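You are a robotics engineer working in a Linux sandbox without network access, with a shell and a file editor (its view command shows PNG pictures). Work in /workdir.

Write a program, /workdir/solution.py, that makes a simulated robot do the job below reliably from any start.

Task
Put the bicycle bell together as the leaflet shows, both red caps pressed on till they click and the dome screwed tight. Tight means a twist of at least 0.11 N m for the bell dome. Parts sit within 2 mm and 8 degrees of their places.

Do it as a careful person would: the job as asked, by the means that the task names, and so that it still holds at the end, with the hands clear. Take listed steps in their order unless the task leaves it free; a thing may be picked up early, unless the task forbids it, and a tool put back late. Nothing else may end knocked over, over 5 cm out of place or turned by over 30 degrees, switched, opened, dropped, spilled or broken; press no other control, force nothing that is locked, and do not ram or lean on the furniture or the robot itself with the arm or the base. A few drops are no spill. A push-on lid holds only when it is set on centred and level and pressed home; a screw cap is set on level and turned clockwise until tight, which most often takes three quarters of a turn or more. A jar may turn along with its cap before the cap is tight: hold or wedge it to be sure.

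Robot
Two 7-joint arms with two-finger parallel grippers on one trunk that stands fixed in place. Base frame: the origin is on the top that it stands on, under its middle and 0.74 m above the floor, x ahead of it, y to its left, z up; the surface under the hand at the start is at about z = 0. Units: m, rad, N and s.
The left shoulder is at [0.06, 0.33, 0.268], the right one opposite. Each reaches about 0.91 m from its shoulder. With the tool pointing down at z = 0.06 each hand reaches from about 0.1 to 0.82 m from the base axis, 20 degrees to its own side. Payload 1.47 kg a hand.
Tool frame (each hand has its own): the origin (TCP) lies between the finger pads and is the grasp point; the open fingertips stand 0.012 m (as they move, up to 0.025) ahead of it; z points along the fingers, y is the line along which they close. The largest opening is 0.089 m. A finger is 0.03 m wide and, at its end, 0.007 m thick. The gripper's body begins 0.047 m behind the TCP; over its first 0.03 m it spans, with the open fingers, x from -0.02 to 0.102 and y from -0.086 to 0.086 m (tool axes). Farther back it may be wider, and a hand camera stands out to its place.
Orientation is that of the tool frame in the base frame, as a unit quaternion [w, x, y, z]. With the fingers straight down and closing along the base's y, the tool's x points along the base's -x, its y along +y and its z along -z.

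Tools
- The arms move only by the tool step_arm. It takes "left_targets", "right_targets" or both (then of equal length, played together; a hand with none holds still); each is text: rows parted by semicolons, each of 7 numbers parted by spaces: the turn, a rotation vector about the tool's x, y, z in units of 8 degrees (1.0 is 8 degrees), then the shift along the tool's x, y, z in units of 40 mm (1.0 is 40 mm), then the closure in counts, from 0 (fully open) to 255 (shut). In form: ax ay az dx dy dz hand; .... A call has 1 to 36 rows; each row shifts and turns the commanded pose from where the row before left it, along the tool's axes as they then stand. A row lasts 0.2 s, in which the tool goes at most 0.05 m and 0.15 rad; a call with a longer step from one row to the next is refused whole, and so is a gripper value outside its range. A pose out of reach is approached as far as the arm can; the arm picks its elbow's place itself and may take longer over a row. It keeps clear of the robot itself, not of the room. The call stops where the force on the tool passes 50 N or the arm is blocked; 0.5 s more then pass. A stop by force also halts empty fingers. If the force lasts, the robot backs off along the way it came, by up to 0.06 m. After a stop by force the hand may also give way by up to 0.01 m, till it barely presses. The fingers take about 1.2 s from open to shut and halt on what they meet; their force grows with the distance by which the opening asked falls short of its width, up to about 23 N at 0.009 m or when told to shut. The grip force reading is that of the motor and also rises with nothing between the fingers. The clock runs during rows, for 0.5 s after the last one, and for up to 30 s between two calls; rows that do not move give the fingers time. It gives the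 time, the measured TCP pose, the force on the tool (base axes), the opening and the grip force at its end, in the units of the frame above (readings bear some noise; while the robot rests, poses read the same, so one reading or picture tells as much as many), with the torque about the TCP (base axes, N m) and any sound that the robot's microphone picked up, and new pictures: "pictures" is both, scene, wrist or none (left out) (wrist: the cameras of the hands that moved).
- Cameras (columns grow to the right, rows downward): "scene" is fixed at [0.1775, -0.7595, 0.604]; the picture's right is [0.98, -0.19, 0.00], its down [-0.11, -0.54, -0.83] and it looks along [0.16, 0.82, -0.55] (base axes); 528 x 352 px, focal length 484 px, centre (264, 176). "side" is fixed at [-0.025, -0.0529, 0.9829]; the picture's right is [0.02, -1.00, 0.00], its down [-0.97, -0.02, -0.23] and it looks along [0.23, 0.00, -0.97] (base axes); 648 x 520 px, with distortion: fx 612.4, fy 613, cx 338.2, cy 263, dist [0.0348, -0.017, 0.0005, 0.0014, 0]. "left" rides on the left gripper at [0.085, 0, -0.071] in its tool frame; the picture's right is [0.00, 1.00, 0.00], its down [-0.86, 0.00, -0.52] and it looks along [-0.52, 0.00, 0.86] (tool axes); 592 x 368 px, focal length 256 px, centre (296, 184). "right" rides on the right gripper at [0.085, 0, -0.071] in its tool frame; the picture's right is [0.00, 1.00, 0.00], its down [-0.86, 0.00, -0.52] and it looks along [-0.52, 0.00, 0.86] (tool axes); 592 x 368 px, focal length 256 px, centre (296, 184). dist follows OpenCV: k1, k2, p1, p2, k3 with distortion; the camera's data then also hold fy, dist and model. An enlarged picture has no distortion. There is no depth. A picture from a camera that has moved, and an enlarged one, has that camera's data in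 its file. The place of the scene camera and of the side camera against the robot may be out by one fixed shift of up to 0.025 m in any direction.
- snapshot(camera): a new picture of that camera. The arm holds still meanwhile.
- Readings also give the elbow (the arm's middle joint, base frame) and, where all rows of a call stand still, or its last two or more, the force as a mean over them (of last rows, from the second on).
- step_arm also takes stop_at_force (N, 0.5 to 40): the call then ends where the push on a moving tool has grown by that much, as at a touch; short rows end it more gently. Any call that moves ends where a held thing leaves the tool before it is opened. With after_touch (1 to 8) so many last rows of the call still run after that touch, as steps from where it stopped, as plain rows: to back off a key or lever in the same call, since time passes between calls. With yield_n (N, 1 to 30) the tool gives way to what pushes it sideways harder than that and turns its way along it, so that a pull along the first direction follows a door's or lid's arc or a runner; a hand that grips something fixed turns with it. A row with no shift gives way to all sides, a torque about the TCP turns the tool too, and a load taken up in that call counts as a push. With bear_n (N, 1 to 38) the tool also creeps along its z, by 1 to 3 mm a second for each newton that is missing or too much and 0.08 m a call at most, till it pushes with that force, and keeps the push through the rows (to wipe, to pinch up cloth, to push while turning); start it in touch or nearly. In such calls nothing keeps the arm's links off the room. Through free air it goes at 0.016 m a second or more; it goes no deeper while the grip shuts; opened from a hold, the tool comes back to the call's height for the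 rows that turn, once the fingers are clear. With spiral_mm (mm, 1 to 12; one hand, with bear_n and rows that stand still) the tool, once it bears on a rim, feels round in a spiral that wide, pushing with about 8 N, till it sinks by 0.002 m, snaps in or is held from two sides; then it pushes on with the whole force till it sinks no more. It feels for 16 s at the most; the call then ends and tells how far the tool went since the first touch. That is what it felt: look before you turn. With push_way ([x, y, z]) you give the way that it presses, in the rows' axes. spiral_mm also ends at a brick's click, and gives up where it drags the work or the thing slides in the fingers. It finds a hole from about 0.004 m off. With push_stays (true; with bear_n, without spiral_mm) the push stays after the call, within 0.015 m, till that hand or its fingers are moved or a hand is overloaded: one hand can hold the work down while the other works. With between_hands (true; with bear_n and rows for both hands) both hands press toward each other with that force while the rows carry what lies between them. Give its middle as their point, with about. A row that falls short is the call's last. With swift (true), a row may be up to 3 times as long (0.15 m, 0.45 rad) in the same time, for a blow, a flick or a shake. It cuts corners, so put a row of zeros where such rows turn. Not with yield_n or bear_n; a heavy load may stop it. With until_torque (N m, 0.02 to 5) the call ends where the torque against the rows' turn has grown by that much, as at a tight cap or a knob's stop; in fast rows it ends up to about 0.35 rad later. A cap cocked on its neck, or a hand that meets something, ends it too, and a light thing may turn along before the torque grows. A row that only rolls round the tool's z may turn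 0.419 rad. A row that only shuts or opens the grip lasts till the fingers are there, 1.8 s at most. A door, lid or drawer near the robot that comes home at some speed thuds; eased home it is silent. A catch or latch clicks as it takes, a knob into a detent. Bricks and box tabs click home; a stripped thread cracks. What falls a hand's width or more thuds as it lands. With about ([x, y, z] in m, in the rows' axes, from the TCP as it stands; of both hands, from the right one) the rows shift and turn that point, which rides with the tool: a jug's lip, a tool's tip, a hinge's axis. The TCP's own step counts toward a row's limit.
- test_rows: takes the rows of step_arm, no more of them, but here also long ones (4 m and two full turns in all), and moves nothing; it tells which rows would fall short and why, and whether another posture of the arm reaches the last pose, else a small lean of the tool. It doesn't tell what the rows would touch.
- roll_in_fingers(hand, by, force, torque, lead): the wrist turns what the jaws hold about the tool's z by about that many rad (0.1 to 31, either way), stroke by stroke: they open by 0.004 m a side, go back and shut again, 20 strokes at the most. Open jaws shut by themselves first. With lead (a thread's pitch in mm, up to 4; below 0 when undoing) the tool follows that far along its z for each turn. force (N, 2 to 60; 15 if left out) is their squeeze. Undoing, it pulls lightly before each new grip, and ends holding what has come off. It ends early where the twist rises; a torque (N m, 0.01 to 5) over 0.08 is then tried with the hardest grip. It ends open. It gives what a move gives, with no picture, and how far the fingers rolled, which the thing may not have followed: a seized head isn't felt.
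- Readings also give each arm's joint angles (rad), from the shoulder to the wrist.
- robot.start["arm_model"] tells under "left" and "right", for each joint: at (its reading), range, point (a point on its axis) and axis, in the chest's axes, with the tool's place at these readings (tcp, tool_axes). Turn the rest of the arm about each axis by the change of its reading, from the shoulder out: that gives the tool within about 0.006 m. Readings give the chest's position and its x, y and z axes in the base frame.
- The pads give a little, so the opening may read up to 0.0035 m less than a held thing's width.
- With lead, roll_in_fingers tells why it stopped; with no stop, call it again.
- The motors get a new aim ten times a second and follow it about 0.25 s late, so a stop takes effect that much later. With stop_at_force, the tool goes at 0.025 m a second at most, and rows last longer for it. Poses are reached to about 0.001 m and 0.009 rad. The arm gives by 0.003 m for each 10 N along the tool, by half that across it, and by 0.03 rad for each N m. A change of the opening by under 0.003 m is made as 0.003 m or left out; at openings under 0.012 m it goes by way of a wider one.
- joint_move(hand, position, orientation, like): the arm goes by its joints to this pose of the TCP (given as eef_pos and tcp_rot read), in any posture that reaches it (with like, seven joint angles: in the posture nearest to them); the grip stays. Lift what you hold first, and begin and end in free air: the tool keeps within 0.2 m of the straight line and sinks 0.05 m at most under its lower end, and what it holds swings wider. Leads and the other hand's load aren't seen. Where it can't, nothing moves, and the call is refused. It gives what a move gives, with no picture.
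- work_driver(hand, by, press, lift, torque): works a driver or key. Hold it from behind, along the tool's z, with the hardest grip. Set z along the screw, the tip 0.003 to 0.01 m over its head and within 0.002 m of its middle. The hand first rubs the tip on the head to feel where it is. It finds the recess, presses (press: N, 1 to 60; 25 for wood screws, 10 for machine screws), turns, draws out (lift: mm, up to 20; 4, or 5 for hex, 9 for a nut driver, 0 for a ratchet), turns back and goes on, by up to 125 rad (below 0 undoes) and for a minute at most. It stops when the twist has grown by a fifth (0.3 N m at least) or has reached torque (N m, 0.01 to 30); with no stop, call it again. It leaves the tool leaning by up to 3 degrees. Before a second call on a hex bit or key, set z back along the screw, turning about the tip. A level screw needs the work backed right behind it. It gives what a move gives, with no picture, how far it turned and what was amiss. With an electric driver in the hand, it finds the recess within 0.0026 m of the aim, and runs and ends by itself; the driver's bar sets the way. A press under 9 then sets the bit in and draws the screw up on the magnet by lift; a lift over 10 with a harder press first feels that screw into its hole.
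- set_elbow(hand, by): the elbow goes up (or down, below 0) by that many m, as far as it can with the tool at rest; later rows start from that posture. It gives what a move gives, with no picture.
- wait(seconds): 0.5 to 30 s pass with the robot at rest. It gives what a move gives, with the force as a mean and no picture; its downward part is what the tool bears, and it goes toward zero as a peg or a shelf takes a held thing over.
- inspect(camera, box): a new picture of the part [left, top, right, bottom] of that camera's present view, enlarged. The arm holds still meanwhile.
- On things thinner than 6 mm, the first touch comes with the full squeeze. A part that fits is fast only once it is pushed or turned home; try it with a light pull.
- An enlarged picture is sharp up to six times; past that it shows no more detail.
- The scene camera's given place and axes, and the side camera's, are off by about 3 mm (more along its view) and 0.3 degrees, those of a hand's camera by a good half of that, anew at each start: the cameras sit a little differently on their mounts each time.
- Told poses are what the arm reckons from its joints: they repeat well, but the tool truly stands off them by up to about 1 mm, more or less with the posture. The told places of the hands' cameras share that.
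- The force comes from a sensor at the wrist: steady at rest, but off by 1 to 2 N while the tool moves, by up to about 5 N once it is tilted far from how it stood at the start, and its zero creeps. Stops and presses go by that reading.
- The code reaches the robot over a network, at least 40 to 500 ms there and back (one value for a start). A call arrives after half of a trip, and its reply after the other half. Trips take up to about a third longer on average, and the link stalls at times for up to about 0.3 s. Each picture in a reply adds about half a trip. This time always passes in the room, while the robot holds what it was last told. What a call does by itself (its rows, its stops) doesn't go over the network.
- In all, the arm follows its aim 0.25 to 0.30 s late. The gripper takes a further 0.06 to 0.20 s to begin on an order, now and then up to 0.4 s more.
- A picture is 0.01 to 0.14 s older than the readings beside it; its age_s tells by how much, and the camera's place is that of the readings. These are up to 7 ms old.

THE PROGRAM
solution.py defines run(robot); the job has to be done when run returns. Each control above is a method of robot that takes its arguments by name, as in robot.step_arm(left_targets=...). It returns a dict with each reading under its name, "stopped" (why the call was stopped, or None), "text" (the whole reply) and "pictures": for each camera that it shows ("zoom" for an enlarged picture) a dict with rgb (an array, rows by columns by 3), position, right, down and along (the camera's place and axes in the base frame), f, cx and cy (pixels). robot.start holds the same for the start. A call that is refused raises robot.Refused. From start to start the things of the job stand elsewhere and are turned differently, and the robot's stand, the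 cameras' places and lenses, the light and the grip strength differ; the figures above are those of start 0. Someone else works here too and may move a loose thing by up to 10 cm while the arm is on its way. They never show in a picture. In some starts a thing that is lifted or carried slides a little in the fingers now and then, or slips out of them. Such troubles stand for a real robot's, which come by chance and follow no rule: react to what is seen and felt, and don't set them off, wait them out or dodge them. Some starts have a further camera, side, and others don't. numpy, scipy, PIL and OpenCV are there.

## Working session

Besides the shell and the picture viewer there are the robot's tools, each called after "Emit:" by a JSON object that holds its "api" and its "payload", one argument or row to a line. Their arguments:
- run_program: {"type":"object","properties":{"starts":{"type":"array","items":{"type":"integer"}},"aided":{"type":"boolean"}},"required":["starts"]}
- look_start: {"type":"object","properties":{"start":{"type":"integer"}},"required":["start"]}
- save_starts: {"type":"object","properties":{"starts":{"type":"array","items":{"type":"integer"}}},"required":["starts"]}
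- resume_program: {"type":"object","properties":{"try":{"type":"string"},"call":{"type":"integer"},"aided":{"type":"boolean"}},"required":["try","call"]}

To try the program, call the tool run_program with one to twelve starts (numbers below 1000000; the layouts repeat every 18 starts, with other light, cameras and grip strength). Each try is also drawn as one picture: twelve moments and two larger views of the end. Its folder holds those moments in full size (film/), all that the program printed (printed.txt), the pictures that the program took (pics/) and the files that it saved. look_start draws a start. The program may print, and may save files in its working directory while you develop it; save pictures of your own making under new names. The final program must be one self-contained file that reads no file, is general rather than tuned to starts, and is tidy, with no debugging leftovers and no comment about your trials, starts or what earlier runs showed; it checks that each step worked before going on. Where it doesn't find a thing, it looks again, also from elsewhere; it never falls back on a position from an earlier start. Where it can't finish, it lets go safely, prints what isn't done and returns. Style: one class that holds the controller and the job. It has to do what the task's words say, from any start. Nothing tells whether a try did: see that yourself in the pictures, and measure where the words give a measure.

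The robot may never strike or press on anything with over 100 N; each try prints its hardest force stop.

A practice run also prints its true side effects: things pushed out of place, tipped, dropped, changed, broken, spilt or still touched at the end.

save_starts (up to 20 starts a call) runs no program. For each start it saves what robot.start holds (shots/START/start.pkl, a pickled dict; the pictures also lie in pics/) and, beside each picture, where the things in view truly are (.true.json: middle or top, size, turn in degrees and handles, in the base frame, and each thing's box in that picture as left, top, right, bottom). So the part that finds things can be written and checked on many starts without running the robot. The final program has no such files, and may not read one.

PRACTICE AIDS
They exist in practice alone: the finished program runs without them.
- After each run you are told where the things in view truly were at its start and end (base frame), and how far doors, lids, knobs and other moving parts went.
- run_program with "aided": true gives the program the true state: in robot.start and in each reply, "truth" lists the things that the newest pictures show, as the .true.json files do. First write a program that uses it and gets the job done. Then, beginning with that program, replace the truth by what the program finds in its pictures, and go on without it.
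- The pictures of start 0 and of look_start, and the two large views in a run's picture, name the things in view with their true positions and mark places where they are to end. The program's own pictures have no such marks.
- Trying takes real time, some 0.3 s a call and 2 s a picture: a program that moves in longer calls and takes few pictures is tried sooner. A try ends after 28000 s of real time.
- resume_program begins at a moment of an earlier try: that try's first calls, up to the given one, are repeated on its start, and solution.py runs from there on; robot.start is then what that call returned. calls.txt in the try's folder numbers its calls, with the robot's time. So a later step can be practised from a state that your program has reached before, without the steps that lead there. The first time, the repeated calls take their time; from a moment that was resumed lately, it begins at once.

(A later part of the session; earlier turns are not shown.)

Emit:
{"api": "run_program", "payload": {
  "starts": [3]
}}

```text
start 3: the program ran to its end; ended at 24 s after 18 calls; force stops 0; side effects: none; picture: runs/009_start3/film.png
truly, at the start (base frame, m): thumb lever middle [0.272, 0.092, 0.027], turned -114.0 degrees; white gear middle [0.217, 0.119, 0.025], turned -114.0 degrees; yellow striker rotor middle [0.173, 0.139, 0.029], turned -114.0 degrees; brass striker ring middle [0.254, -0.167, 0.024], turned -83.0 degrees; brass striker ring middle [0.26, -0.219, 0.024], turned -83.0 degrees; red peg cap middle [0.208, -0.173, 0.024], turned -83.0 degrees; red peg cap middle [0.215, -0.225, 0.024], turned -83.0 degrees; bell dome middle [0.105, -0.103, 0.015], turned 58.0 degrees; bell leaflet middle [0.529, -0.141, 0.133], turned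 -102.0 degrees; dome board middle [0.273, -0.191, 0.013], turned -83.0 degrees; gear board middle [0.228, 0.114, 0.014], turned -114.0 degrees; rusty sprocket middle [0.293, -0.372, 0.026], turned -90.0 degrees; black sprocket middle [0.217, -0.336, 0.026], turned -90.0 degrees; gold sprocket middle [0.217, -0.412, 0.026], turned -90.0 degrees; red knurled ring middle [0.293, -0.452, 0.026], turned -90.0 degrees; sprocket board middle [0.255, -0.412, 0.014], turned -90.0 degrees
truly, at the end (base frame, m): thumb lever middle [0.272, 0.092, 0.027], turned -114.0 degrees; white gear middle [0.217, 0.119, 0.025], turned -114.0 degrees; yellow striker rotor middle [0.173, 0.139, 0.029], turned -114.0 degrees; brass striker ring middle [0.254, -0.167, 0.024], turned -83.0 degrees; brass striker ring middle [0.26, -0.219, 0.024], turned -83.0 degrees; red peg cap middle [0.208, -0.173, 0.024], turned -83.0 degrees; red peg cap middle [0.215, -0.225, 0.024], turned -83.0 degrees; bell dome middle [0.105, -0.103, 0.015], turned 58.0 degrees; dome board middle [0.273, -0.191, 0.013], turned -83.0 degrees; black sprocket middle [0.217, -0.336, 0.026], turned -90.0 degrees; rusty sprocket middle [0.293, -0.372, 0.026], turned -90.0 degrees; gold sprocket middle [0.217, -0.412, 0.026], turned -90.0 degrees; sprocket board middle [0.255, -0.412, 0.014], turned -90.0 degrees; red knurled ring middle [0.293, -0.452, 0.026], turned -90.0 degrees; new silver sprocket middle [0.217, -0.488, 0.026], turned -90.0 degrees; bell leaflet middle [0.529, -0.141, 0.133], turned -102.0 degrees
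eg [-0.06 -0.1  -0.26] F [-0.1, 0.0, 0.0] w 0.0887 t 2.7 
move left [0.25 0.   0.33] err mm [ 0.1 -0.5  0.2] deg [0.   0.   0.14] F [-0.1, 0.3, 0.1] w 0.0887 t 6.2 
move left [ 0.16 -0.1   0.2 ] err mm [0.2 0.6 0.1] deg [-0.1   0.12 -0.1 ] F [0.2, 0.1, 0.0] w 0.0887 t 8.8 
move left [ 0.105 -0.103  0.07 ] err mm [-0.2  0.3  0.4] deg [ 0.09 -0.24 -0.1 ] F [-0.1, 0.4, 0.1] w 0.0887 t 10.2 
move left [ 0.1542 -0.1117  0.07  ] err mm [ 0.56 -0.42  0.1 ] deg [-0.21  0.25 -0.21] F [0.2, 0.6, 0.2] w 0.0887 t 11.4 
move left [ 0.0558 -0.0943  0.1   ] err mm [ 0.24  0.42 -0.7 ] deg [ 0.03 -0.26  0.21] F [0.1, 0.0, 0.0] w 0.0887 t 12.8 
move left [ 0.105 -0.103  0.07 ] err mm [-0.2 -1.3  0.3] deg [ 0.3   0.37 -0.05] F [-0.1, 0.2, 0.1] w 0.0887 t 14.7 
move left [ 0.1371 -0.1413  0.07  ] err mm [-1.34 -0.3  -0.1 ] deg [-0.15 -0.31 -0.05] F [-0.2, 0.3, 0.2] w 0.0887 t 15.9 
move left [ 0.2  -0.05  0.2 ] err mm [ 0.5  1.  -0.2] deg [-0.21  0.1   0.1 ] F [0.0, 0.1, -0.2] w 0.0887 t 17.7 
time_s: 20.8
left_eef_pos: [0.2295, 0.1098, 0.16]
left_tcp_rot: [0.001, -0.707, 0.708, -0.002]
left_force: [-0.1, 0.1, 0.2]
left_torque: [-0.01, -0.01, 0.0]
left_grip_width: 0.0887
left_gripper_force: 0.0
left_joint angles: [0.897, -0.609, 0.019, 2.787, 0.01, 0.96, -0.665]
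left_elbow: [-0.0189, 0.4269, 0.5379]
right_eef_pos: [0.2998, -0.4502, 0.3504]
right_tcp_rot: [0.002, 0.502, 0.865, -0.001]
right_force: [0.2, 0.1, 0.0]
right_torque: [-0.01, 0.03, 0.0]
right_grip_width: 0.0887
right_gripper_force: 0.0
right_joint angles: [0.565, -0.951, -0.567, 2.262, -0.464, 1.73, -1.96]
right_elbow: [-0.1049, -0.4679, 0.4739]
chest position: [-0.0001, -0.0001, 0.268]
chest axes: [[1.0, 0.0, 0.0], [0.0, 1.0, 0.0], [0.0, 0.0, 1.0]]
head pan, tilt: [0.014, 1.216]
time_s: 23.5
left_eef_pos: [0.2, -0.1994, 0.16]
left_tcp_rot: [-0.001, -0.707, 0.707, 0.0]
left_force: [0.0, 0.4, -0.1]
left_torque: [-0.05, 0.0, -0.01]
left_grip_width: 0.0887
left_gripper_force: 0.1
left_joint angles: [1.283, 0.321, 0.031, 1.829, -0.012, 0.99, -0.251]
left_elbow: [0.0992, 0.193, 0.53]
right_eef_pos: [0.2998, -0.4502, 0.3504]
right_tcp_rot: [0.002, 0.502, 0.865, -0.001]
right_force: [0.1, 0.1, 0.0]
right_torque: [-0.01, 0.03, 0.0]
right_grip_width: 0.0887
right_gripper_force: 0.1
right_joint angles: [0.565, -0.951, -0.567, 2.262, -0.464, 1.73, -1.96]
right_elbow: [-0.1049, -0.4679, 0.4739]
chest position: [-0.0001, -0.0001, 0.268]
chest axes: [[1.0, 0.0, 0.0], [0.0, 1.0, 0.0], [0.0, 0.0, 1.0]]
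head pan, tilt: [0.014, 1.216]
```

```bash
cd /workdir/dev; python3 sheet.py - 0,2,3,4,5,6 3
```

```text
7
```

View /workdir/v/a.png

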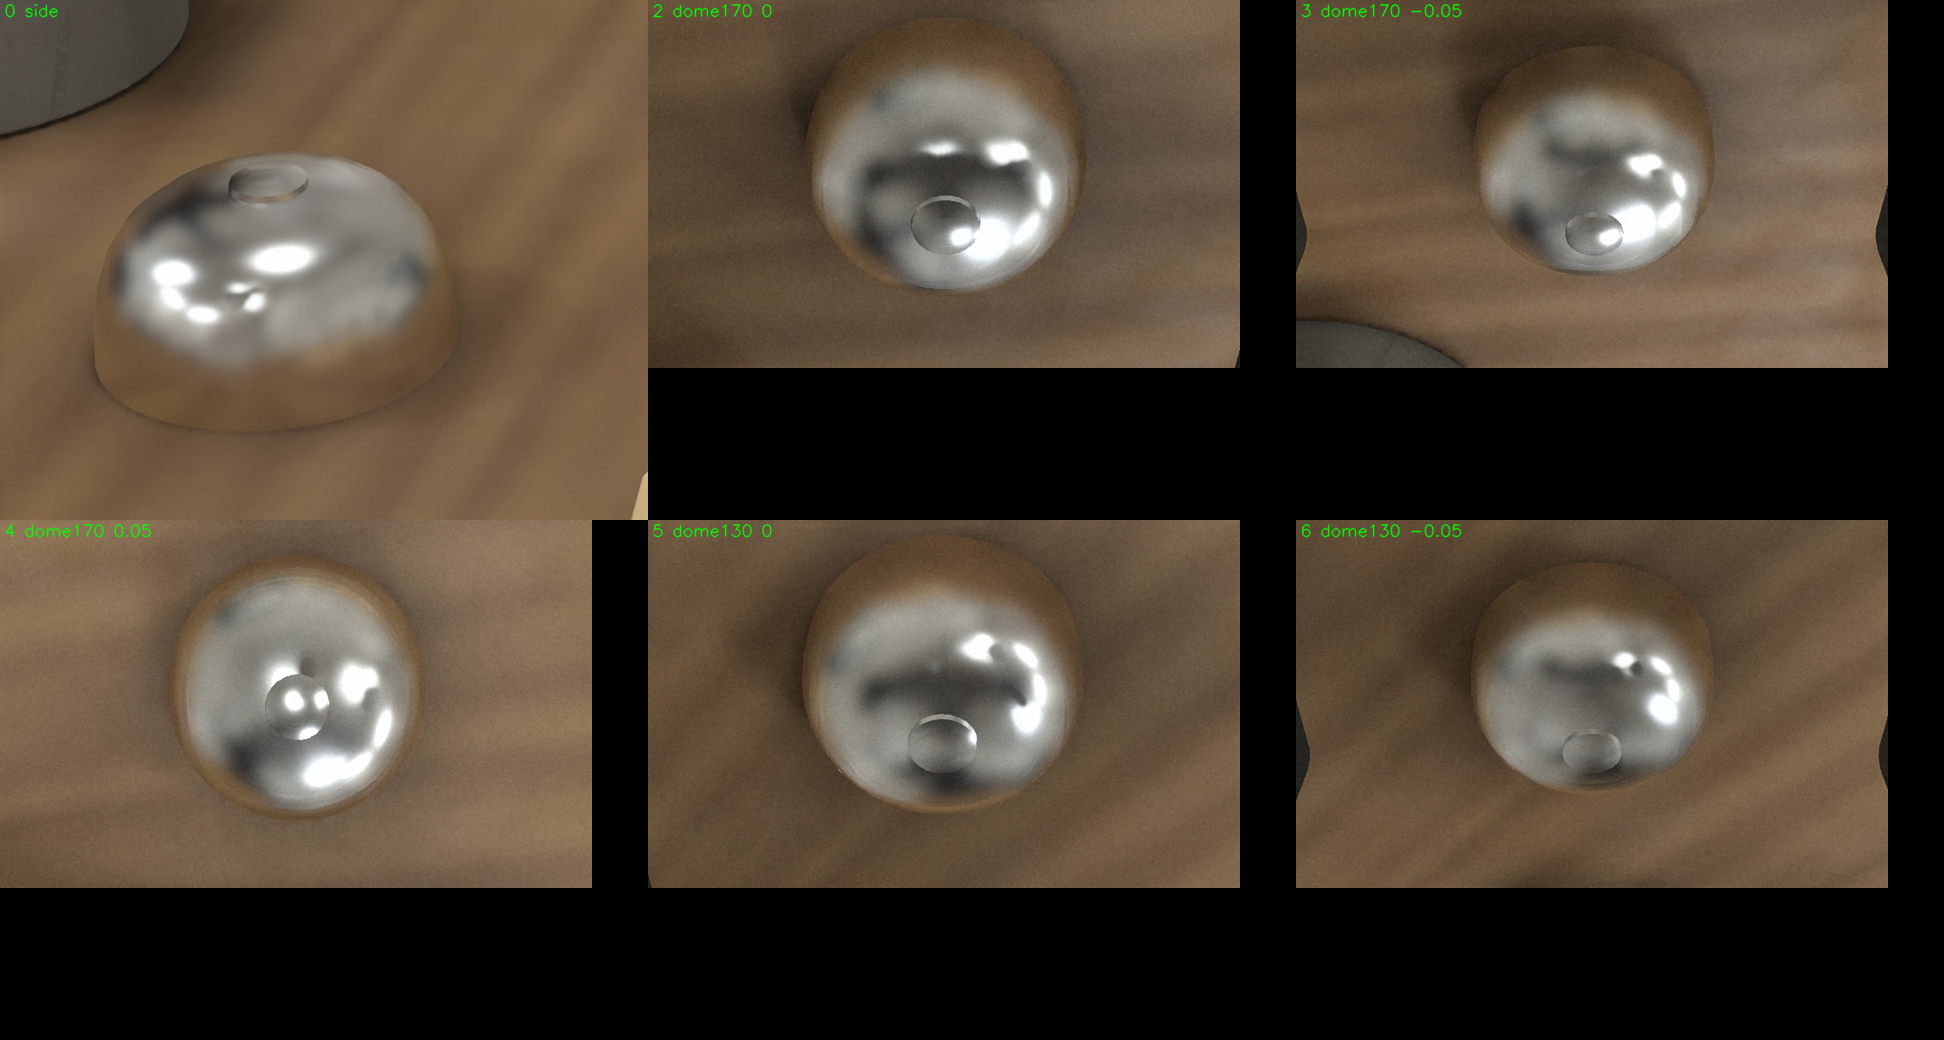

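```bash
cd /workdir; ls; ls dev runs; cat dev/lib.py; cat dev/mk.sh; cat dev/sheet.py
```

```text
dev
pics
runs
shots
solution.py
start0
v
dev:
clicks.py
e1.py
e2.py
e3.py
e4.py
e5.py
geo.py
kin.py
lib.py
m_fing.py
m_parts.py
m_stand.py
mk.sh
sheet.py
stand.pkl
stand2.pkl
t.py
tri.py

runs:
002_start2
003_start2
005_start0
006_start0
007_start0
008_start0
009_start3
import numpy as np, cv2, pickle, time
from scipy.spatial.transform import Rotation as Rot

DOWN = np.diag([-1.0, 1.0, -1.0])
def Rz(a): return Rot.from_rotvec([0,0,a]).as_matrix()
def Ry(a): return Rot.from_rotvec([0,a,0]).as_matrix()
def tool(yaw, pitch=0.0): return Rz(yaw) @ DOWN @ Ry(pitch)
def quat2R(q): return Rot.from_quat([q[1],q[2],q[3],q[0]]).as_matrix()
def R2quat(R):
    q = Rot.from_matrix(R).as_quat(); return [float(q[3]),float(q[0]),float(q[1]),float(q[2])]
CAM_P = np.array([0.085,0,-0.071])
def project(p, X):
    d = np.asarray(X,float) - p['position']
    z = d @ p['along']
    return np.stack([p['cx'] + p['f']*(d@p['right'])/z, p['cy'] + p['f']*(d@p['down'])/z], -1)

class Dev:
    def __init__(s, robot):
        s.robot = robot; s.r = robot.start; s.log = []
        s.grip = {'left':0,'right':0}
        s.cam = {}
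    def pos(s,h): return np.array(s.r[h+'_eef_pos'])
    def rot(s,h): return quat2R(s.r[h+'_tcp_rot'])
    def rows(s,h,p,R,grip=None,step=0.04,astep=0.13,hold=0):
        p0,R0 = s.pos(h),s.rot(h)
        g = s.grip[h] if grip is None else grip
        s.grip[h]=g
        rv = Rot.from_matrix(R0.T@R).as_rotvec()
        n = int(max(1,np.ceil(np.linalg.norm(p-p0)/step),np.ceil(np.linalg.norm(rv)/astep)))
        out=[];Rk=R0
        for k in range(n):
            d = Rk.T@(p-p0)/n
            out.append(list(rv/n/np.radians(8))+list(d/0.04)+[g])
            Rk = Rk@Rot.from_rotvec(rv/n).as_matrix()
        out += [[0]*6+[g]]*hold
        return out
    @staticmethod
    def text(rows): return '; '.join(' '.join(f'{v:.5f}' for v in r[:6])+f' {int(r[6])}' for r in rows)
    def step(s,h,rows,**kw):
        s.r = s.robot.step_arm(**{h+'_targets':s.text(rows)},**kw)
        return s.r
    def move(s,h,p,R,grip=None,step=0.04,hold=0,**kw):
        p=np.array(p,float)
        rows = s.rows(h,p,R,grip,step,hold=hold)
        for i in range(0,len(rows),36):
            s.step(h,rows[i:i+36],**kw)
            if s.r['stopped']: break
        e = s.pos(h)-p
        print('move',h,p.round(4),'err mm',(e*1e3).round(2),'deg',np.degrees(Rot.from_matrix(s.rot(h)@R.T).as_rotvec()).round(2),'F',s.r[h+'_force'],'w',s.r[h+'_grip_width'],'t',s.r['time_s'],s.r['stopped'] or '')
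        return s.r
    def test(s,h,p,R):
        rows=s.rows(h,np.array(p,float),R,None,step=10,astep=10)
        return s.robot.test_rows(**{h+'_targets':s.text(rows)})
    def nominal(s,h):
        R=s.rot(h);a=np.radians(31.1)
        return dict(position=s.pos(h)+R@CAM_P,right=R@[0,1,0],down=R@[-np.cos(a),0,-np.sin(a)],along=R@[-np.sin(a),0,np.cos(a)],f=256.3,cx=296,cy=184)
    def keep(s,name,p,h=None):
        d=dict(p);d['name']=name
        for k in ('left','right'):
            d[k+'_p']=s.pos(k);d[k+'_R']=s.rot(k);d[k+'_w']=s.r[k+'_grip_width'];d[k+'_q']=s.r[k+'_joint angles']
        d['hand']=h
        s.log.append(d)
        return d
    def snap(s,h,name):
        r=s.robot.snapshot(camera=h)
        return s.keep(name,r['pictures'][h],h)
    def zoom(s,h,X,name,z=6.0):
        c=s.nominal(h) if h in('left','right') else s.robot.start['pictures'][h]
        W,H=(592,368) if h in('left','right') else c['rgb'].shape[1::-1]
        u,v=project(c,X)
        w,hh=W/z/2,H/z/2
        u=np.clip(u,w,W-w);v=np.clip(v,hh,H-hh)
        r=s.robot.inspect(camera=h,box=[int(round(u-w)),int(round(v-hh)),int(round(u+w)),int(round(v+hh))])
        return s.keep(name,r['pictures']['zoom'],h)
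    def save(s):
        pickle.dump(s.log,open('log.pkl','wb'))
#!/bin/bash
cat /workdir/dev/lib.py "$@" > /workdir/solution.py
import sys,pickle,cv2,numpy as np,glob
def latest(): return sorted(glob.glob('/workdir/runs/*'))[-1]
def load(run=None):
    run = latest() if run is None else sorted(glob.glob(f'/workdir/runs/{int(run):03d}_*'))[0]
    return pickle.load(open(run+'/log.pkl','rb'))
def sheet(ims,names=None,cols=3,out='/workdir/v/a.png',scale=1.0):
    H=max(i.shape[0] for i in ims);W=max(i.shape[1] for i in ims)
    t=[]
    for k,im in enumerate(ims):
        c=np.zeros((H,W,3),np.uint8);c[:im.shape[0],:im.shape[1]]=im
        if scale!=1: c=cv2.resize(c,None,fx=scale,fy=scale,interpolation=cv2.INTER_AREA if scale<1 else cv2.INTER_CUBIC)
        if names: cv2.putText(c,str(names[k]),(4,16),0,0.55,(0,255,0),1,cv2.LINE_AA)
        t.append(c)
    while len(t)%cols: t.append(np.zeros_like(t[0]))
    cv2.imwrite(out,np.vstack([np.hstack(t[i:i+cols]) for i in range(0,len(t),cols)])[...,::-1])
if __name__=='__main__':
    a=sys.argv
    L=load(a[1] if len(a)>1 and a[1]!='-' else None)
    idx=list(range(len(L)))
    if len(a)>2: idx=eval('idx['+a[2]+']') if ':' in a[2] else eval('['+a[2]+']')
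    sheet([L[i]['rgb'] for i in idx],[f"{i} {L[i]['name']}" for i in idx],int(a[3]) if len(a)>3 else 3,scale=float(a[4]) if len(a)>4 else 1)
    print(len(L))
```

```bash
cd /workdir; cat dev/geo.py; cat dev/kin.py; cat dev/m_fing.py
```

```text
import numpy as np, cv2
from scipy.spatial.transform import Rotation as Rot
from scipy.optimize import least_squares
def project(p, X):
    d = np.asarray(X,float) - p['position']
    z = d @ p['along']
    return np.stack([p['cx'] + p['f']*(d@p['right'])/z, p['cy'] + p['f']*(d@p['down'])/z], -1)
# prims in mm: ('round',x,y,r0,r1,z0,z1,flags) flags: t top, b bottom, s sides ; ('circle',x,y,r,z) ; ('block',poly,z0,z1,flags); ('line',a,b)
def planes(pr):
    if pr[0]=='round':
        _,x,y,r0,r1,z0,z1,_=pr
        a=np.linspace(0,2*np.pi,24,endpoint=False);k=(r0-r1)/(z1-z0)
        n=np.stack([np.cos(a),np.sin(a),np.full(24,k)],1)
        d=n@[x,y,z0]+r0*0.99
    elif pr[0]=='block':
        _,poly,z0,z1,_=pr;poly=np.array(poly,float)
        e=np.roll(poly,-1,0)-poly
        n=np.stack([e[:,1],-e[:,0],0*e[:,0]],1);n/=np.linalg.norm(n,axis=1)[:,None]
        d=(n[:,:2]*poly).sum(1)
    else: return None
    return np.vstack([n,[[0,0,1],[0,0,-1]]]),np.r_[d,z1,-z0]
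def seg(a,b,n):
    a=np.array(a,float);b=np.array(b,float);t=(np.arange(n)+.5)/n
    return a+t[:,None]*(b-a),np.tile((b-a)/np.linalg.norm(b-a),(n,1))
def circ(x,y,r,z,n=48):
    a=(np.arange(n)+.5)*2*np.pi/n
    return np.stack([x+r*np.cos(a),y+r*np.sin(a),np.full(n,z)],1),np.stack([-np.sin(a),np.cos(a),0*a],1)
def edges(prims,eye):
    out=[]
    for pr in prims:
        if pr[0]=='circle': out.append(circ(*pr[1:]))
        elif pr[0]=='line': out.append(seg(pr[1],pr[2],10))
        elif pr[0]=='round':
            _,x,y,r0,r1,z0,z1,fl=pr
            n=96 if 'L' in fl else 24 if 'S' in fl else 48
            if 't' in fl: out.append(circ(x,y,r1,z1,n))
            if 'b' in fl: out.append(circ(x,y,r0,z0,n))
            if 's' in fl:
                v=eye-[x,y,z0];D=np.hypot(v[0],v[1]);c=np.clip((r0-(r0-r1)/(z1-z0)*v[2])/D,-1,1)
                for sg in(1,-1):
                    a=np.arctan2(v[1],v[0])+sg*np.arccos(c);u=np.array([np.cos(a),np.sin(a)])
                    out.append(seg([*( [x,y]+r0*u),z0],[*([x,y]+r1*u),z1],8))
        else:
            _,poly,z0,z1,fl=pr
            for i in range(len(poly)):
                a,b=poly[i],poly[(i+1)%len(poly)]
                m=4 if 'S' in fl else 12
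                if 't' in fl: out.append(seg([*a,z1],[*b,z1],m))
                if 'b' in fl: out.append(seg([*a,z0],[*b,z0],m))
                if 's' in fl: out.append(seg([*a,z0],[*a,z1],m))
    return np.vstack([o[0] for o in out]),np.vstack([o[1] for o in out])
def visible(prims,P,eye,eps=0.06):
    vis=np.ones(len(P),bool);D=eye-P
    for pr in prims:
        pl=planes(pr)
        if pl is None: continue
        n,d=pl
        num=d-eps-P@n.T;den=D@n.T
        with np.errstate(all='ignore'): t=num/den
        lo=np.where(den<0,t,0).max(1).clip(0);hi=np.where(den>0,t,1).min(1)
        vis&=~(lo<hi)
    return vis
def prep(rgb,s=1.0):
    return cv2.GaussianBlur(np.sqrt(rgb.astype(np.float32)+4),(0,0),s)
def match(im,uv,nv,L):
    k=np.arange(-L-1,L+1.01,0.5)
    xy=(uv[:,None,:]+k[None,:,None]*nv[:,None,:]-0.5).astype(np.float32)
    tv=np.stack([-nv[:,1],nv[:,0]],1)[:,None,:].astype(np.float32)
    pr=sum(cv2.remap(im,*np.moveaxis(xy+o*tv,2,0),cv2.INTER_LINEAR,borderMode=cv2.BORDER_REPLICATE) for o in(-1.5,0,1.5))/3
    g=np.linalg.norm(pr[:,2:]-pr[:,:-2],axis=2);k=k[1:-1]
    pk=(g[:,1:-1]>=g[:,:-2])&(g[:,1:-1]>=g[:,2:])
    sc=np.minimum(g[:,1:-1],0.5)*pk*np.exp(-0.5*(k[1:-1]/(0.6*L))**2)
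    j=sc.argmax(1)+1;i=np.arange(len(j))
    a,b,c=g[i,j-1],g[i,j],g[i,j+1]
    off=k[j]+0.25*(a-c)/np.minimum(a-2*b+c,-1e-6)
    return off,np.where(sc.max(1)>0,b,0)
def fixcam(d,h,cal):
    """cal: translation (mm, tool axes), rotvec (deg, tool axes), focal scale"""
    R=d[h+'_R'];Q=Rot.from_rotvec(R@np.radians(cal[3:6])).as_matrix()
    return dict(position=d['position']*1e3+R@cal[:3],right=Q@d['right'],down=Q@d['down'],along=Q@d['along'],f=d['f']*(1+cal[6]/100),cx=d['cx'],cy=d['cy'])
def bundle(views,model,par,free,Ls=(8,5,3,2.5,2.5),pose_of=None,sig=None,verbose=True):
    """views: list of (pic, function par->(cam,R,t)); par dict"""
    ims=[prep(v[0]['rgb']) for v in views]
    par=dict(par);par0=dict(par);sig=sig or {}
    def pts(v,par):
        cam,R,t=v[1](par);pr=(v[2] if len(v)>2 else model)(par);eye=R.T@(cam['position']-t)
        P,T=edges(pr,eye);return cam,R,t,pr,eye,P,T
    for L in Ls:
        obs=[]
        for v,im in zip(views,ims):
            cam,R,t,pr,eye,P,T=pts(v,par)
            uv=project(cam,P@R.T+t);tv=project(cam,(P+.1*T)@R.T+t)-uv
            nv=np.stack([-tv[:,1],tv[:,0]],1);nv/=np.linalg.norm(nv,axis=1)[:,None]+1e-9
            H,W=im.shape[:2]
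            ok=visible(pr,P,eye)&(uv>3).all(1)&(uv<[W-3,H-3]).all(1)
            off,g=match(im,uv,nv,L);ok2=ok&(g>0.12)
            obs.append((ok2,(uv+off[:,None]*nv)[ok2],nv[ok2],np.sqrt(np.minimum(g[ok2],.5)/.5)))
        def res(x):
            q=dict(par);q.update(zip(free,x));r=[]
            for v,(ok,m,nv,w) in zip(views,obs):
                cam,R,t,pr,eye,P,T=pts(v,q)
                r.append(w*((project(cam,P[ok]@R.T+t)-m)*nv).sum(1))
            r.append([0.7*(q[k]-par0[k])/sig[k] for k in free if k in sig])
            return np.concatenate(r)
        s=least_squares(res,[par[k] for k in free],loss='cauchy',f_scale=max(0.6,L/4),x_scale=1.0,max_nfev=8)
        par.update(zip(free,s.x))
        if verbose: print('L',L,'n',len(s.fun),'mad',np.median(np.abs(s.fun)).round(3))
    outs=[]
    for v in views:
        cam,R,t,pr,eye,P,T=pts(v,par)
        uv=project(cam,P@R.T+t)[visible(pr,P,eye)]
        im=v[0]['rgb'].copy()
        for u in uv:
            if np.abs(u).max()<2000: cv2.circle(im,tuple(int(round((c-.5)*16)) for c in u),10,(0,255,0),-1,cv2.LINE_AA,4)
        outs.append(im)
    return par,outs
def Rz(a): return Rot.from_rotvec([0,0,np.radians(a)]).as_matrix()
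def rect(x0,x1,y0,y1): return [(x0,y0),(x1,y0),(x1,y1),(x0,y1)]
import numpy as np,pickle
from scipy.spatial.transform import Rotation as Rot
S=pickle.load(open('/workdir/shots/0/start.pkl','rb'))
def fk(h,q,S=S):
    m=S['arm_model'][h];R=np.eye(3);t=np.array(S['chest position'],float);P=[];A=[]
    for i in range(7):
        p=np.array(m['point'][i]);a=np.array(m['axis'][i]);a=a/np.linalg.norm(a)
        P.append(R@p+t);A.append(R@a)
        Ri=Rot.from_rotvec(a*(q[i]-m['at'][i])).as_matrix()
        t=t+R@(p-Ri@p);R=R@Ri
    return R@np.array(m['tcp'])+t,R@np.array(m['tool_axes']).T,np.array(P),np.array(A)
from geo import *;from sheet import *
L=load(7)
# model frame: X=tool z, Y=tool x, Z=tool y
M=np.array([[0,1,0],[0,0,1],[1,0,0]],float)
def rr(z0,z1,h,r):
    a=np.radians([0,45,90])
    return [(z0,-h)]+[(z1-r+r*np.sin(t),-h+r-r*np.cos(t)) for t in a]+[(z1-r+r*np.cos(t),h-r+r*np.sin(t)) for t in a]+[(z0,h)]
def mk(i):
    w0=L[i]['left_w']*1e3
    def model(p):
        w=w0+p[f'dw{i}']
        zt=-30+np.sqrt(55**2-(w/2-9)**2)
        pr=[]
        for s in(1,-1):
            def Z(a,b): return sorted([s*(w/2+a),s*(w/2+b)])
            pr.append(('block',rr(zt-p['pl'],zt,p['px'],p['pr']),*Z(p['tp'],p['t']),'tb'))
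            pr.append(('block',rr(zt-p['ql'],zt-p['dq'],p['qx'],p['qr']),*Z(p['t0'],p['tp']),'b' if s>0 else 't'))
            pr.append(('block',rr(zt-50,zt-p['db'],p['bx'],p['bx']*.95),*Z(p['t'],p['tb']),''))
            pr.append(('block',rect(zt-70,zt-p['pl']-6,-16,16),*Z(2,30),''))
            for yy in (p['tp'],p['t']):
                pass
            pr.append(('line',[zt-p['pr']*.25,p['px']-p['pr']*.25,s*(w/2+p['tp']+.6)],[zt-p['pr']*.25,p['px']-p['pr']*.25,s*(w/2+p['t']-.6)]))
            pr.append(('line',[zt-p['pl'],p['px'],s*(w/2+p['tp']+.6)],[zt-p['pl'],p['px'],s*(w/2+p['t']-.6)]))
        return pr
    return (L[i],lambda p:(fixcam(L[i],'left',np.array([p['c%d'%k] for k in range(7)])),Rt(L[i])@M,L[i]['left_p']*1e3),model)
def Rt(d):
    a=np.radians(31.1);C=np.array([[0,1,0],[-np.cos(a),0,-np.sin(a)],[-np.sin(a),0,np.cos(a)]]).T
    W=np.stack([d['right'],d['down'],d['along']],1)
    return d['left_R']
if __name__=='__main__':
    for d in L[:3]:
        R=d['left_R'];print(R.T@(d['position']-d['left_p'])*1e3,R.T@d['right'],R.T@d['down'],R.T@d['along'])
    par=dict(pl=35,px=16,pr=3,tp=1.5,t=7,t0=0,ql=34,dq=1,qx=15,qr=3,db=8,bx=7,tb=12.5,c0=.3,c1=.3,c2=-3,c3=0,c4=0,c5=0,c6=0)
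    par.update({f'dw{i}':0 for i in range(13)})
    V=[mk(i) for i in range(13)]
    par,o=bundle(V,None,par,['c0','c1','c2','pl'],Ls=(14,10,7))
    print({k:round(float(v),2) for k,v in par.items()})
    par,o=bundle(V,None,par,[k for k in par if k not in('c6','db','bx','tb')],Ls=(7,5,3,2),sig={**{k:2 for k in par},**{f'dw{i}':.05 for i in range(13)}})
    print({k:round(float(v),2) for k,v in par.items()})
    sheet([o[i] for i in (0,1,6,8,10,12)])
```

```bash
cd /workdir/dev; cat m_stand.py m_parts.py; cat e5.py; python3 sheet.py 9 0:9 3 0.9; cat ../shots/0/pics/*left*.true.json | head -c 3500
```

```text
from geo import *;from sheet import *
L=load(6)
def model(p):
    return [('round',0,0,p['R'],p['R'],p['zb'],p['zf'],'bL'),('block',rect(-29,-24,-6,6),71,77,''),('circle',0,0,p['R'],p['zr'],96),('circle',0,0,p['Ri'],p['zr'],96),
     ('round',0,0,p['rp'],p['rp'],p['zc'],p['zp']-p['cp'],'s'),('round',0,0,p['rp'],p['rpt'],p['zp']-p['cp'],p['zp'],'tS'),('round',0,0,p['rc'],p['rc'],p['zf'],p['zc'],'tsbS'),
     ('round',p['lx'],p['ly'],p['rl'],p['rl'],p['zf'],p['zl']-.8,'sbS'),('round',p['lx'],p['ly'],p['rl'],p['rlt'],p['zl']-.8,p['zl'],'tS'),
     ('round',p['gx'],p['gy'],p['rg'],p['rg'],p['zf'],p['zg']-.7,'sbS'),('round',p['gx'],p['gy'],p['rg'],p['rgt'],p['zg']-.7,p['zg'],'tS'),
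     ('block',rect(-p['px'],p['px'],p['py0'],p['py1']),10,p['pz'],'t'),('block',rect(-p['bx'],p['bx'],-p['by'],p['by']),0,p['bz'],'t'),
     ('block',rect(-8,8,-45,32),40,58,''),
     ]+[('block',[(sx*p['hx']+p['hr']*np.cos(np.radians(a+p['ha'])),sy*p['hy']+p['hr']*np.sin(np.radians(a+p['ha']))) for a in range(0,360,60)],10,p['hz'],'tS') for sx in(1,-1) for sy in(1,-1)]
par=dict(R=26.5,Ri=25,zb=68,zf=70,zr=73.5,rp=2.5,rpt=1.7,zc=72.5,zp=99.5,cp=1,rc=3.7,lx=-19.7,ly=-1.8,rl=2,rlt=1.2,zl=79,gx=0,gy=-13.6,rg=1.5,rgt=.8,zg=79.6,px=16,py0=32,py1=48,pz=62,bx=30,by=60,bz=10,hx=23,hy=52.5,hr=6,ha=0,hz=14,X=235.2,Y=-60,Z=0,A=0.3)
cal=['c%d'%i for i in range(7)]
par.update({k:0 for k in cal})
idx=list(range(0,18))
def view(i):
    return (L[i],lambda p:(fixcam(L[i],'left',np.array([p[k] for k in cal])+[p.get(f'u{i}',0),p.get(f'v{i}',0),p.get(f'w{i}',0),0,0,0,0]),Rz(p['A']),np.array([p['X'],p['Y'],p['Z']])))
V=[view(i) for i in idx]
par=pickle.load(open('stand.pkl','rb'));par.update(zr=75.9,zb=69.3,R=27.1,Ri=25.5,zf=71.3)
per=[f'{a}{i}' for i in idx for a in 'uvw'];par.update({k:0 for k in per})
free=[k for k in par if k not in('Z','cp','ha','c6')]
par,o=bundle(V,model,par,free,Ls=(4,3,2,2),sig={k:.3 for k in per})
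print({k:round(float(v),2) for k,v in par.items()})
pickle.dump(par,open('stand2.pkl','wb'))
sheet([o[0],o[4],o[7],o[9]],cols=2,scale=1.5)
from geo import *;from sheet import *;from tri import ray
import sys
L=load(6)
st=pickle.load(open('stand2.pkl','rb'));cal=np.array([st['c%d'%i] for i in range(7)])
def run(idx,model,par,first,fixed,Ls=(8,5,3,2,2),L0=(20,14,10)):
    def view(i):
        return (L[i],lambda p:(fixcam(L[i],'left',cal+[p.get(f'u{i}',0),p.get(f'v{i}',0),p.get(f'w{i}',0),0,0,0,0]),Rz(p['A']),np.array([p['X'],p['Y'],p['Z']])))
    V=[view(i) for i in idx]
    par,o=bundle(V,model,par,first,Ls=L0,verbose=False)
    per=[f'{a}{i}' for i in idx for a in 'uvw'];par.update({k:0 for k in per})
    par,o=bundle(V,model,par,[k for k in par if k not in fixed],Ls=Ls,sig={**{k:1.5 for k in par},**{k:.15 for k in per}})
    print({k:round(float(v),2) for k,v in par.items() if k not in per})
    return o
def tri(obs):
    A=np.zeros((3,3));b=np.zeros(3)
    for i,u,v in obs:
        c=fixcam(L[i],'left',cal)
        d=ray(c,u,v);d/=np.linalg.norm(d);M=np.eye(3)-np.outer(d,d);A+=M;b+=M@c['position']
    return np.linalg.solve(A,b).round(2)
def O(i,u,v): return (i,u%592,v%368)
if __name__=='__main__':
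    print('hub',tri([O(18,880,933),O(22,1460,1300),O(23,269,1645),O(24,862,1648),O(25,1449,1659)]))
    print('pad A',tri([O(22,1555,1385),O(23,342,1805),O(24,921,1774),O(25,1592,1760)]),'pad B',tri([O(22,1590,1325),O(23,214,1807),O(24,818,1774),O(25,1498,1814)]))
    print('tooth1',tri([O(22,1410,1195),O(23,300,1493),O(24,884,1541),O(25,1396,1523)]),'tooth4',tri([O(22,1348,1228),O(23,379,1522),O(24,949,1557),O(25,1477,1513)]))
    print('gear',tri([O(28,299,203),O(29,890,199),O(30,1478,202)]))
    print('rotor',tri([O(31,304,575),O(32,889,543),O(33,1483,567),O(35,297,953),O(36,889,949),O(37,1478,952)]))
    print('peg',tri([O(31,175,539),O(32,736,523),O(33,1339,561),O(35,313,885),O(36,1023,927),O(37,1587,946)]))
    print('peg2',tri([O(31,427,629),O(32,1039,564),O(33,1621,591),O(35,283,1031),O(36,760,990),O(37,1372,976)]))
    print('ring',tri([O(38,288,1284),O(39,884,1290),O(40,1469,1272)]))
    print('cap',tri([O(42,287,1665),O(44,878,1665)]))
def run(robot):
    d=Dev(robot)
    D=np.radians
    X=np.array([0.105,-0.103,0.015])
    d.zoom('side',X,'side',7)
    d.zoom('scene',X,'scene',6)
    d.move('right',[0.30,-0.45,0.35],tool(D(-60)))
    d.move('left',[0.25,0.0,0.33],tool(D(100)))
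    d.move('left',[0.16,-0.1,0.2],tool(D(170)))
    for yaw,off,pitch,z in [(170,0,0,.07),(170,-.05,0,.07),(170,0.05,10,.1),(130,0,0,.07),(130,-.05,0,.07)]:
        p=np.array([X[0],X[1],z])+Rz(D(yaw))@[off,0,0]
        d.move('left',p,tool(D(yaw),D(pitch)))
        d.zoom('left',X,f'dome{yaw} {off}',3)
    d.move('left',[0.2,-0.05,0.2],tool(D(130)))
    def jm(p,yaw,q):
        r=robot.joint_move(hand='left',position=p,orientation=R2quat(tool(D(yaw))),like=q);d.r=r
        print(r['text'])
    jm([0.23,0.11,0.16],90,[0.9,-0.3,0,2.7,0,0.7,-0.65])
    jm([0.2,-0.2,0.16],90,[1.3,0.3,0,2.0,0,0.8,-0.25])
    d.save()
7
{"time_s": 0.0, "things": [{"name": "thumb lever", "centre": [0.3, 0.122, 0.027], "size": [0.027, 0.038, 0.014], "yaw": -97.0, "tilt": 0, "foot_top_z": [0.02, 0.034], "box": [326, 11, 353, 46]}, {"name": "white gear", "centre": [0.239, 0.132, 0.025], "size": [0.018, 0.018, 0.009], "yaw": -97.0, "tilt": 0, "foot_top_z": [0.02, 0.029]}, {"name": "yellow striker rotor", "centre": [0.192, 0.138, 0.029], "size": [0.041, 0.012, 0.018], "yaw": -97.0, "tilt": 0, "foot_top_z": [0.02, 0.038]}, {"name": "brass striker ring", "centre": [0.2, -0.179, 0.024], "size": [0.014, 0.013, 0.003], "yaw": -95.0, "tilt": 0, "foot_top_z": [0.022, 0.025]}, {"name": "brass striker ring", "centre": [0.195, -0.231, 0.024], "size": [0.014, 0.013, 0.003], "yaw": -95.0, "tilt": 0, "foot_top_z": [0.022, 0.025]}, {"name": "red peg cap", "centre": [0.154, -0.175, 0.024], "size": [0.01, 0.01, 0.007], "yaw": -95.0, "tilt": 0, "foot_top_z": [0.02, 0.027]}, {"name": "red peg cap", "centre": [0.149, -0.227, 0.024], "size": [0.01, 0.01, 0.007], "yaw": -95.0, "tilt": 0, "foot_top_z": [0.02, 0.027]}, {"name": "bell dome", "centre": [0.102, -0.016, 0.015], "size": [0.058, 0.058, 0.03], "yaw": 172.0, "tilt":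 0, "foot_top_z": [0.0, 0.03]}, {"name": "rusty sprocket", "centre": [0.293, -0.372, 0.026], "size": [0.06, 0.059, 0.005], "yaw": -90.0, "tilt": 0, "foot_top_z": [0.024, 0.029]}, {"name": "bell leaflet", "centre": [0.499, -0.132, 0.133], "size": [0.42, 0.193, 0.265], "yaw": -88.0, "tilt": 0, "foot_top_z": [0.0, 0.265], "box": [0, 102, 308, 329]}, {"name": "black sprocket", "centre": [0.217, -0.336, 0.026], "size": [0.052, 0.051, 0.005], "yaw": -90.0, "tilt": 0, "foot_top_z": [0.024, 0.029]}, {"name": "red knurled ring", "centre": [0.293, -0.452, 0.026], "size": [0.04, 0.039, 0.012], "yaw": -90.0, "tilt": 0, "foot_top_z": [0.02, 0.033]}, {"name": "gold sprocket", "centre": [0.217, -0.412, 0.026], "size": [0.056, 0.055, 0.005], "yaw": -90.0, "tilt": 0, "foot_top_z": [0.024, 0.029]}, {"name": "sprocket board", "centre": [0.255, -0.412, 0.014], "size": [0.228, 0.152, 0.028], "yaw": -90.0, "tilt": 0, "foot_top_z": [0.0, 0.028], "box": [0, 0, 39, 54]}, {"name": "dome board", "centre": [0.214, -0.207, 0.013], "size": [0.104, 0.176, 0.025], "yaw": -95.0, "tilt": 0, "foot_top_z": [0.0, 0.025], "box": [36, 0, 128, 34]}, {"name": "gear board", "centre": [0.251, 0.13, 0.014], "size": [0.09, 0.176, 0.027], "yaw": -97.0, "tilt": 0, "foot_top_z": [0.0, 0.027], "box": [302, 0, 380, 65]}]}
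```

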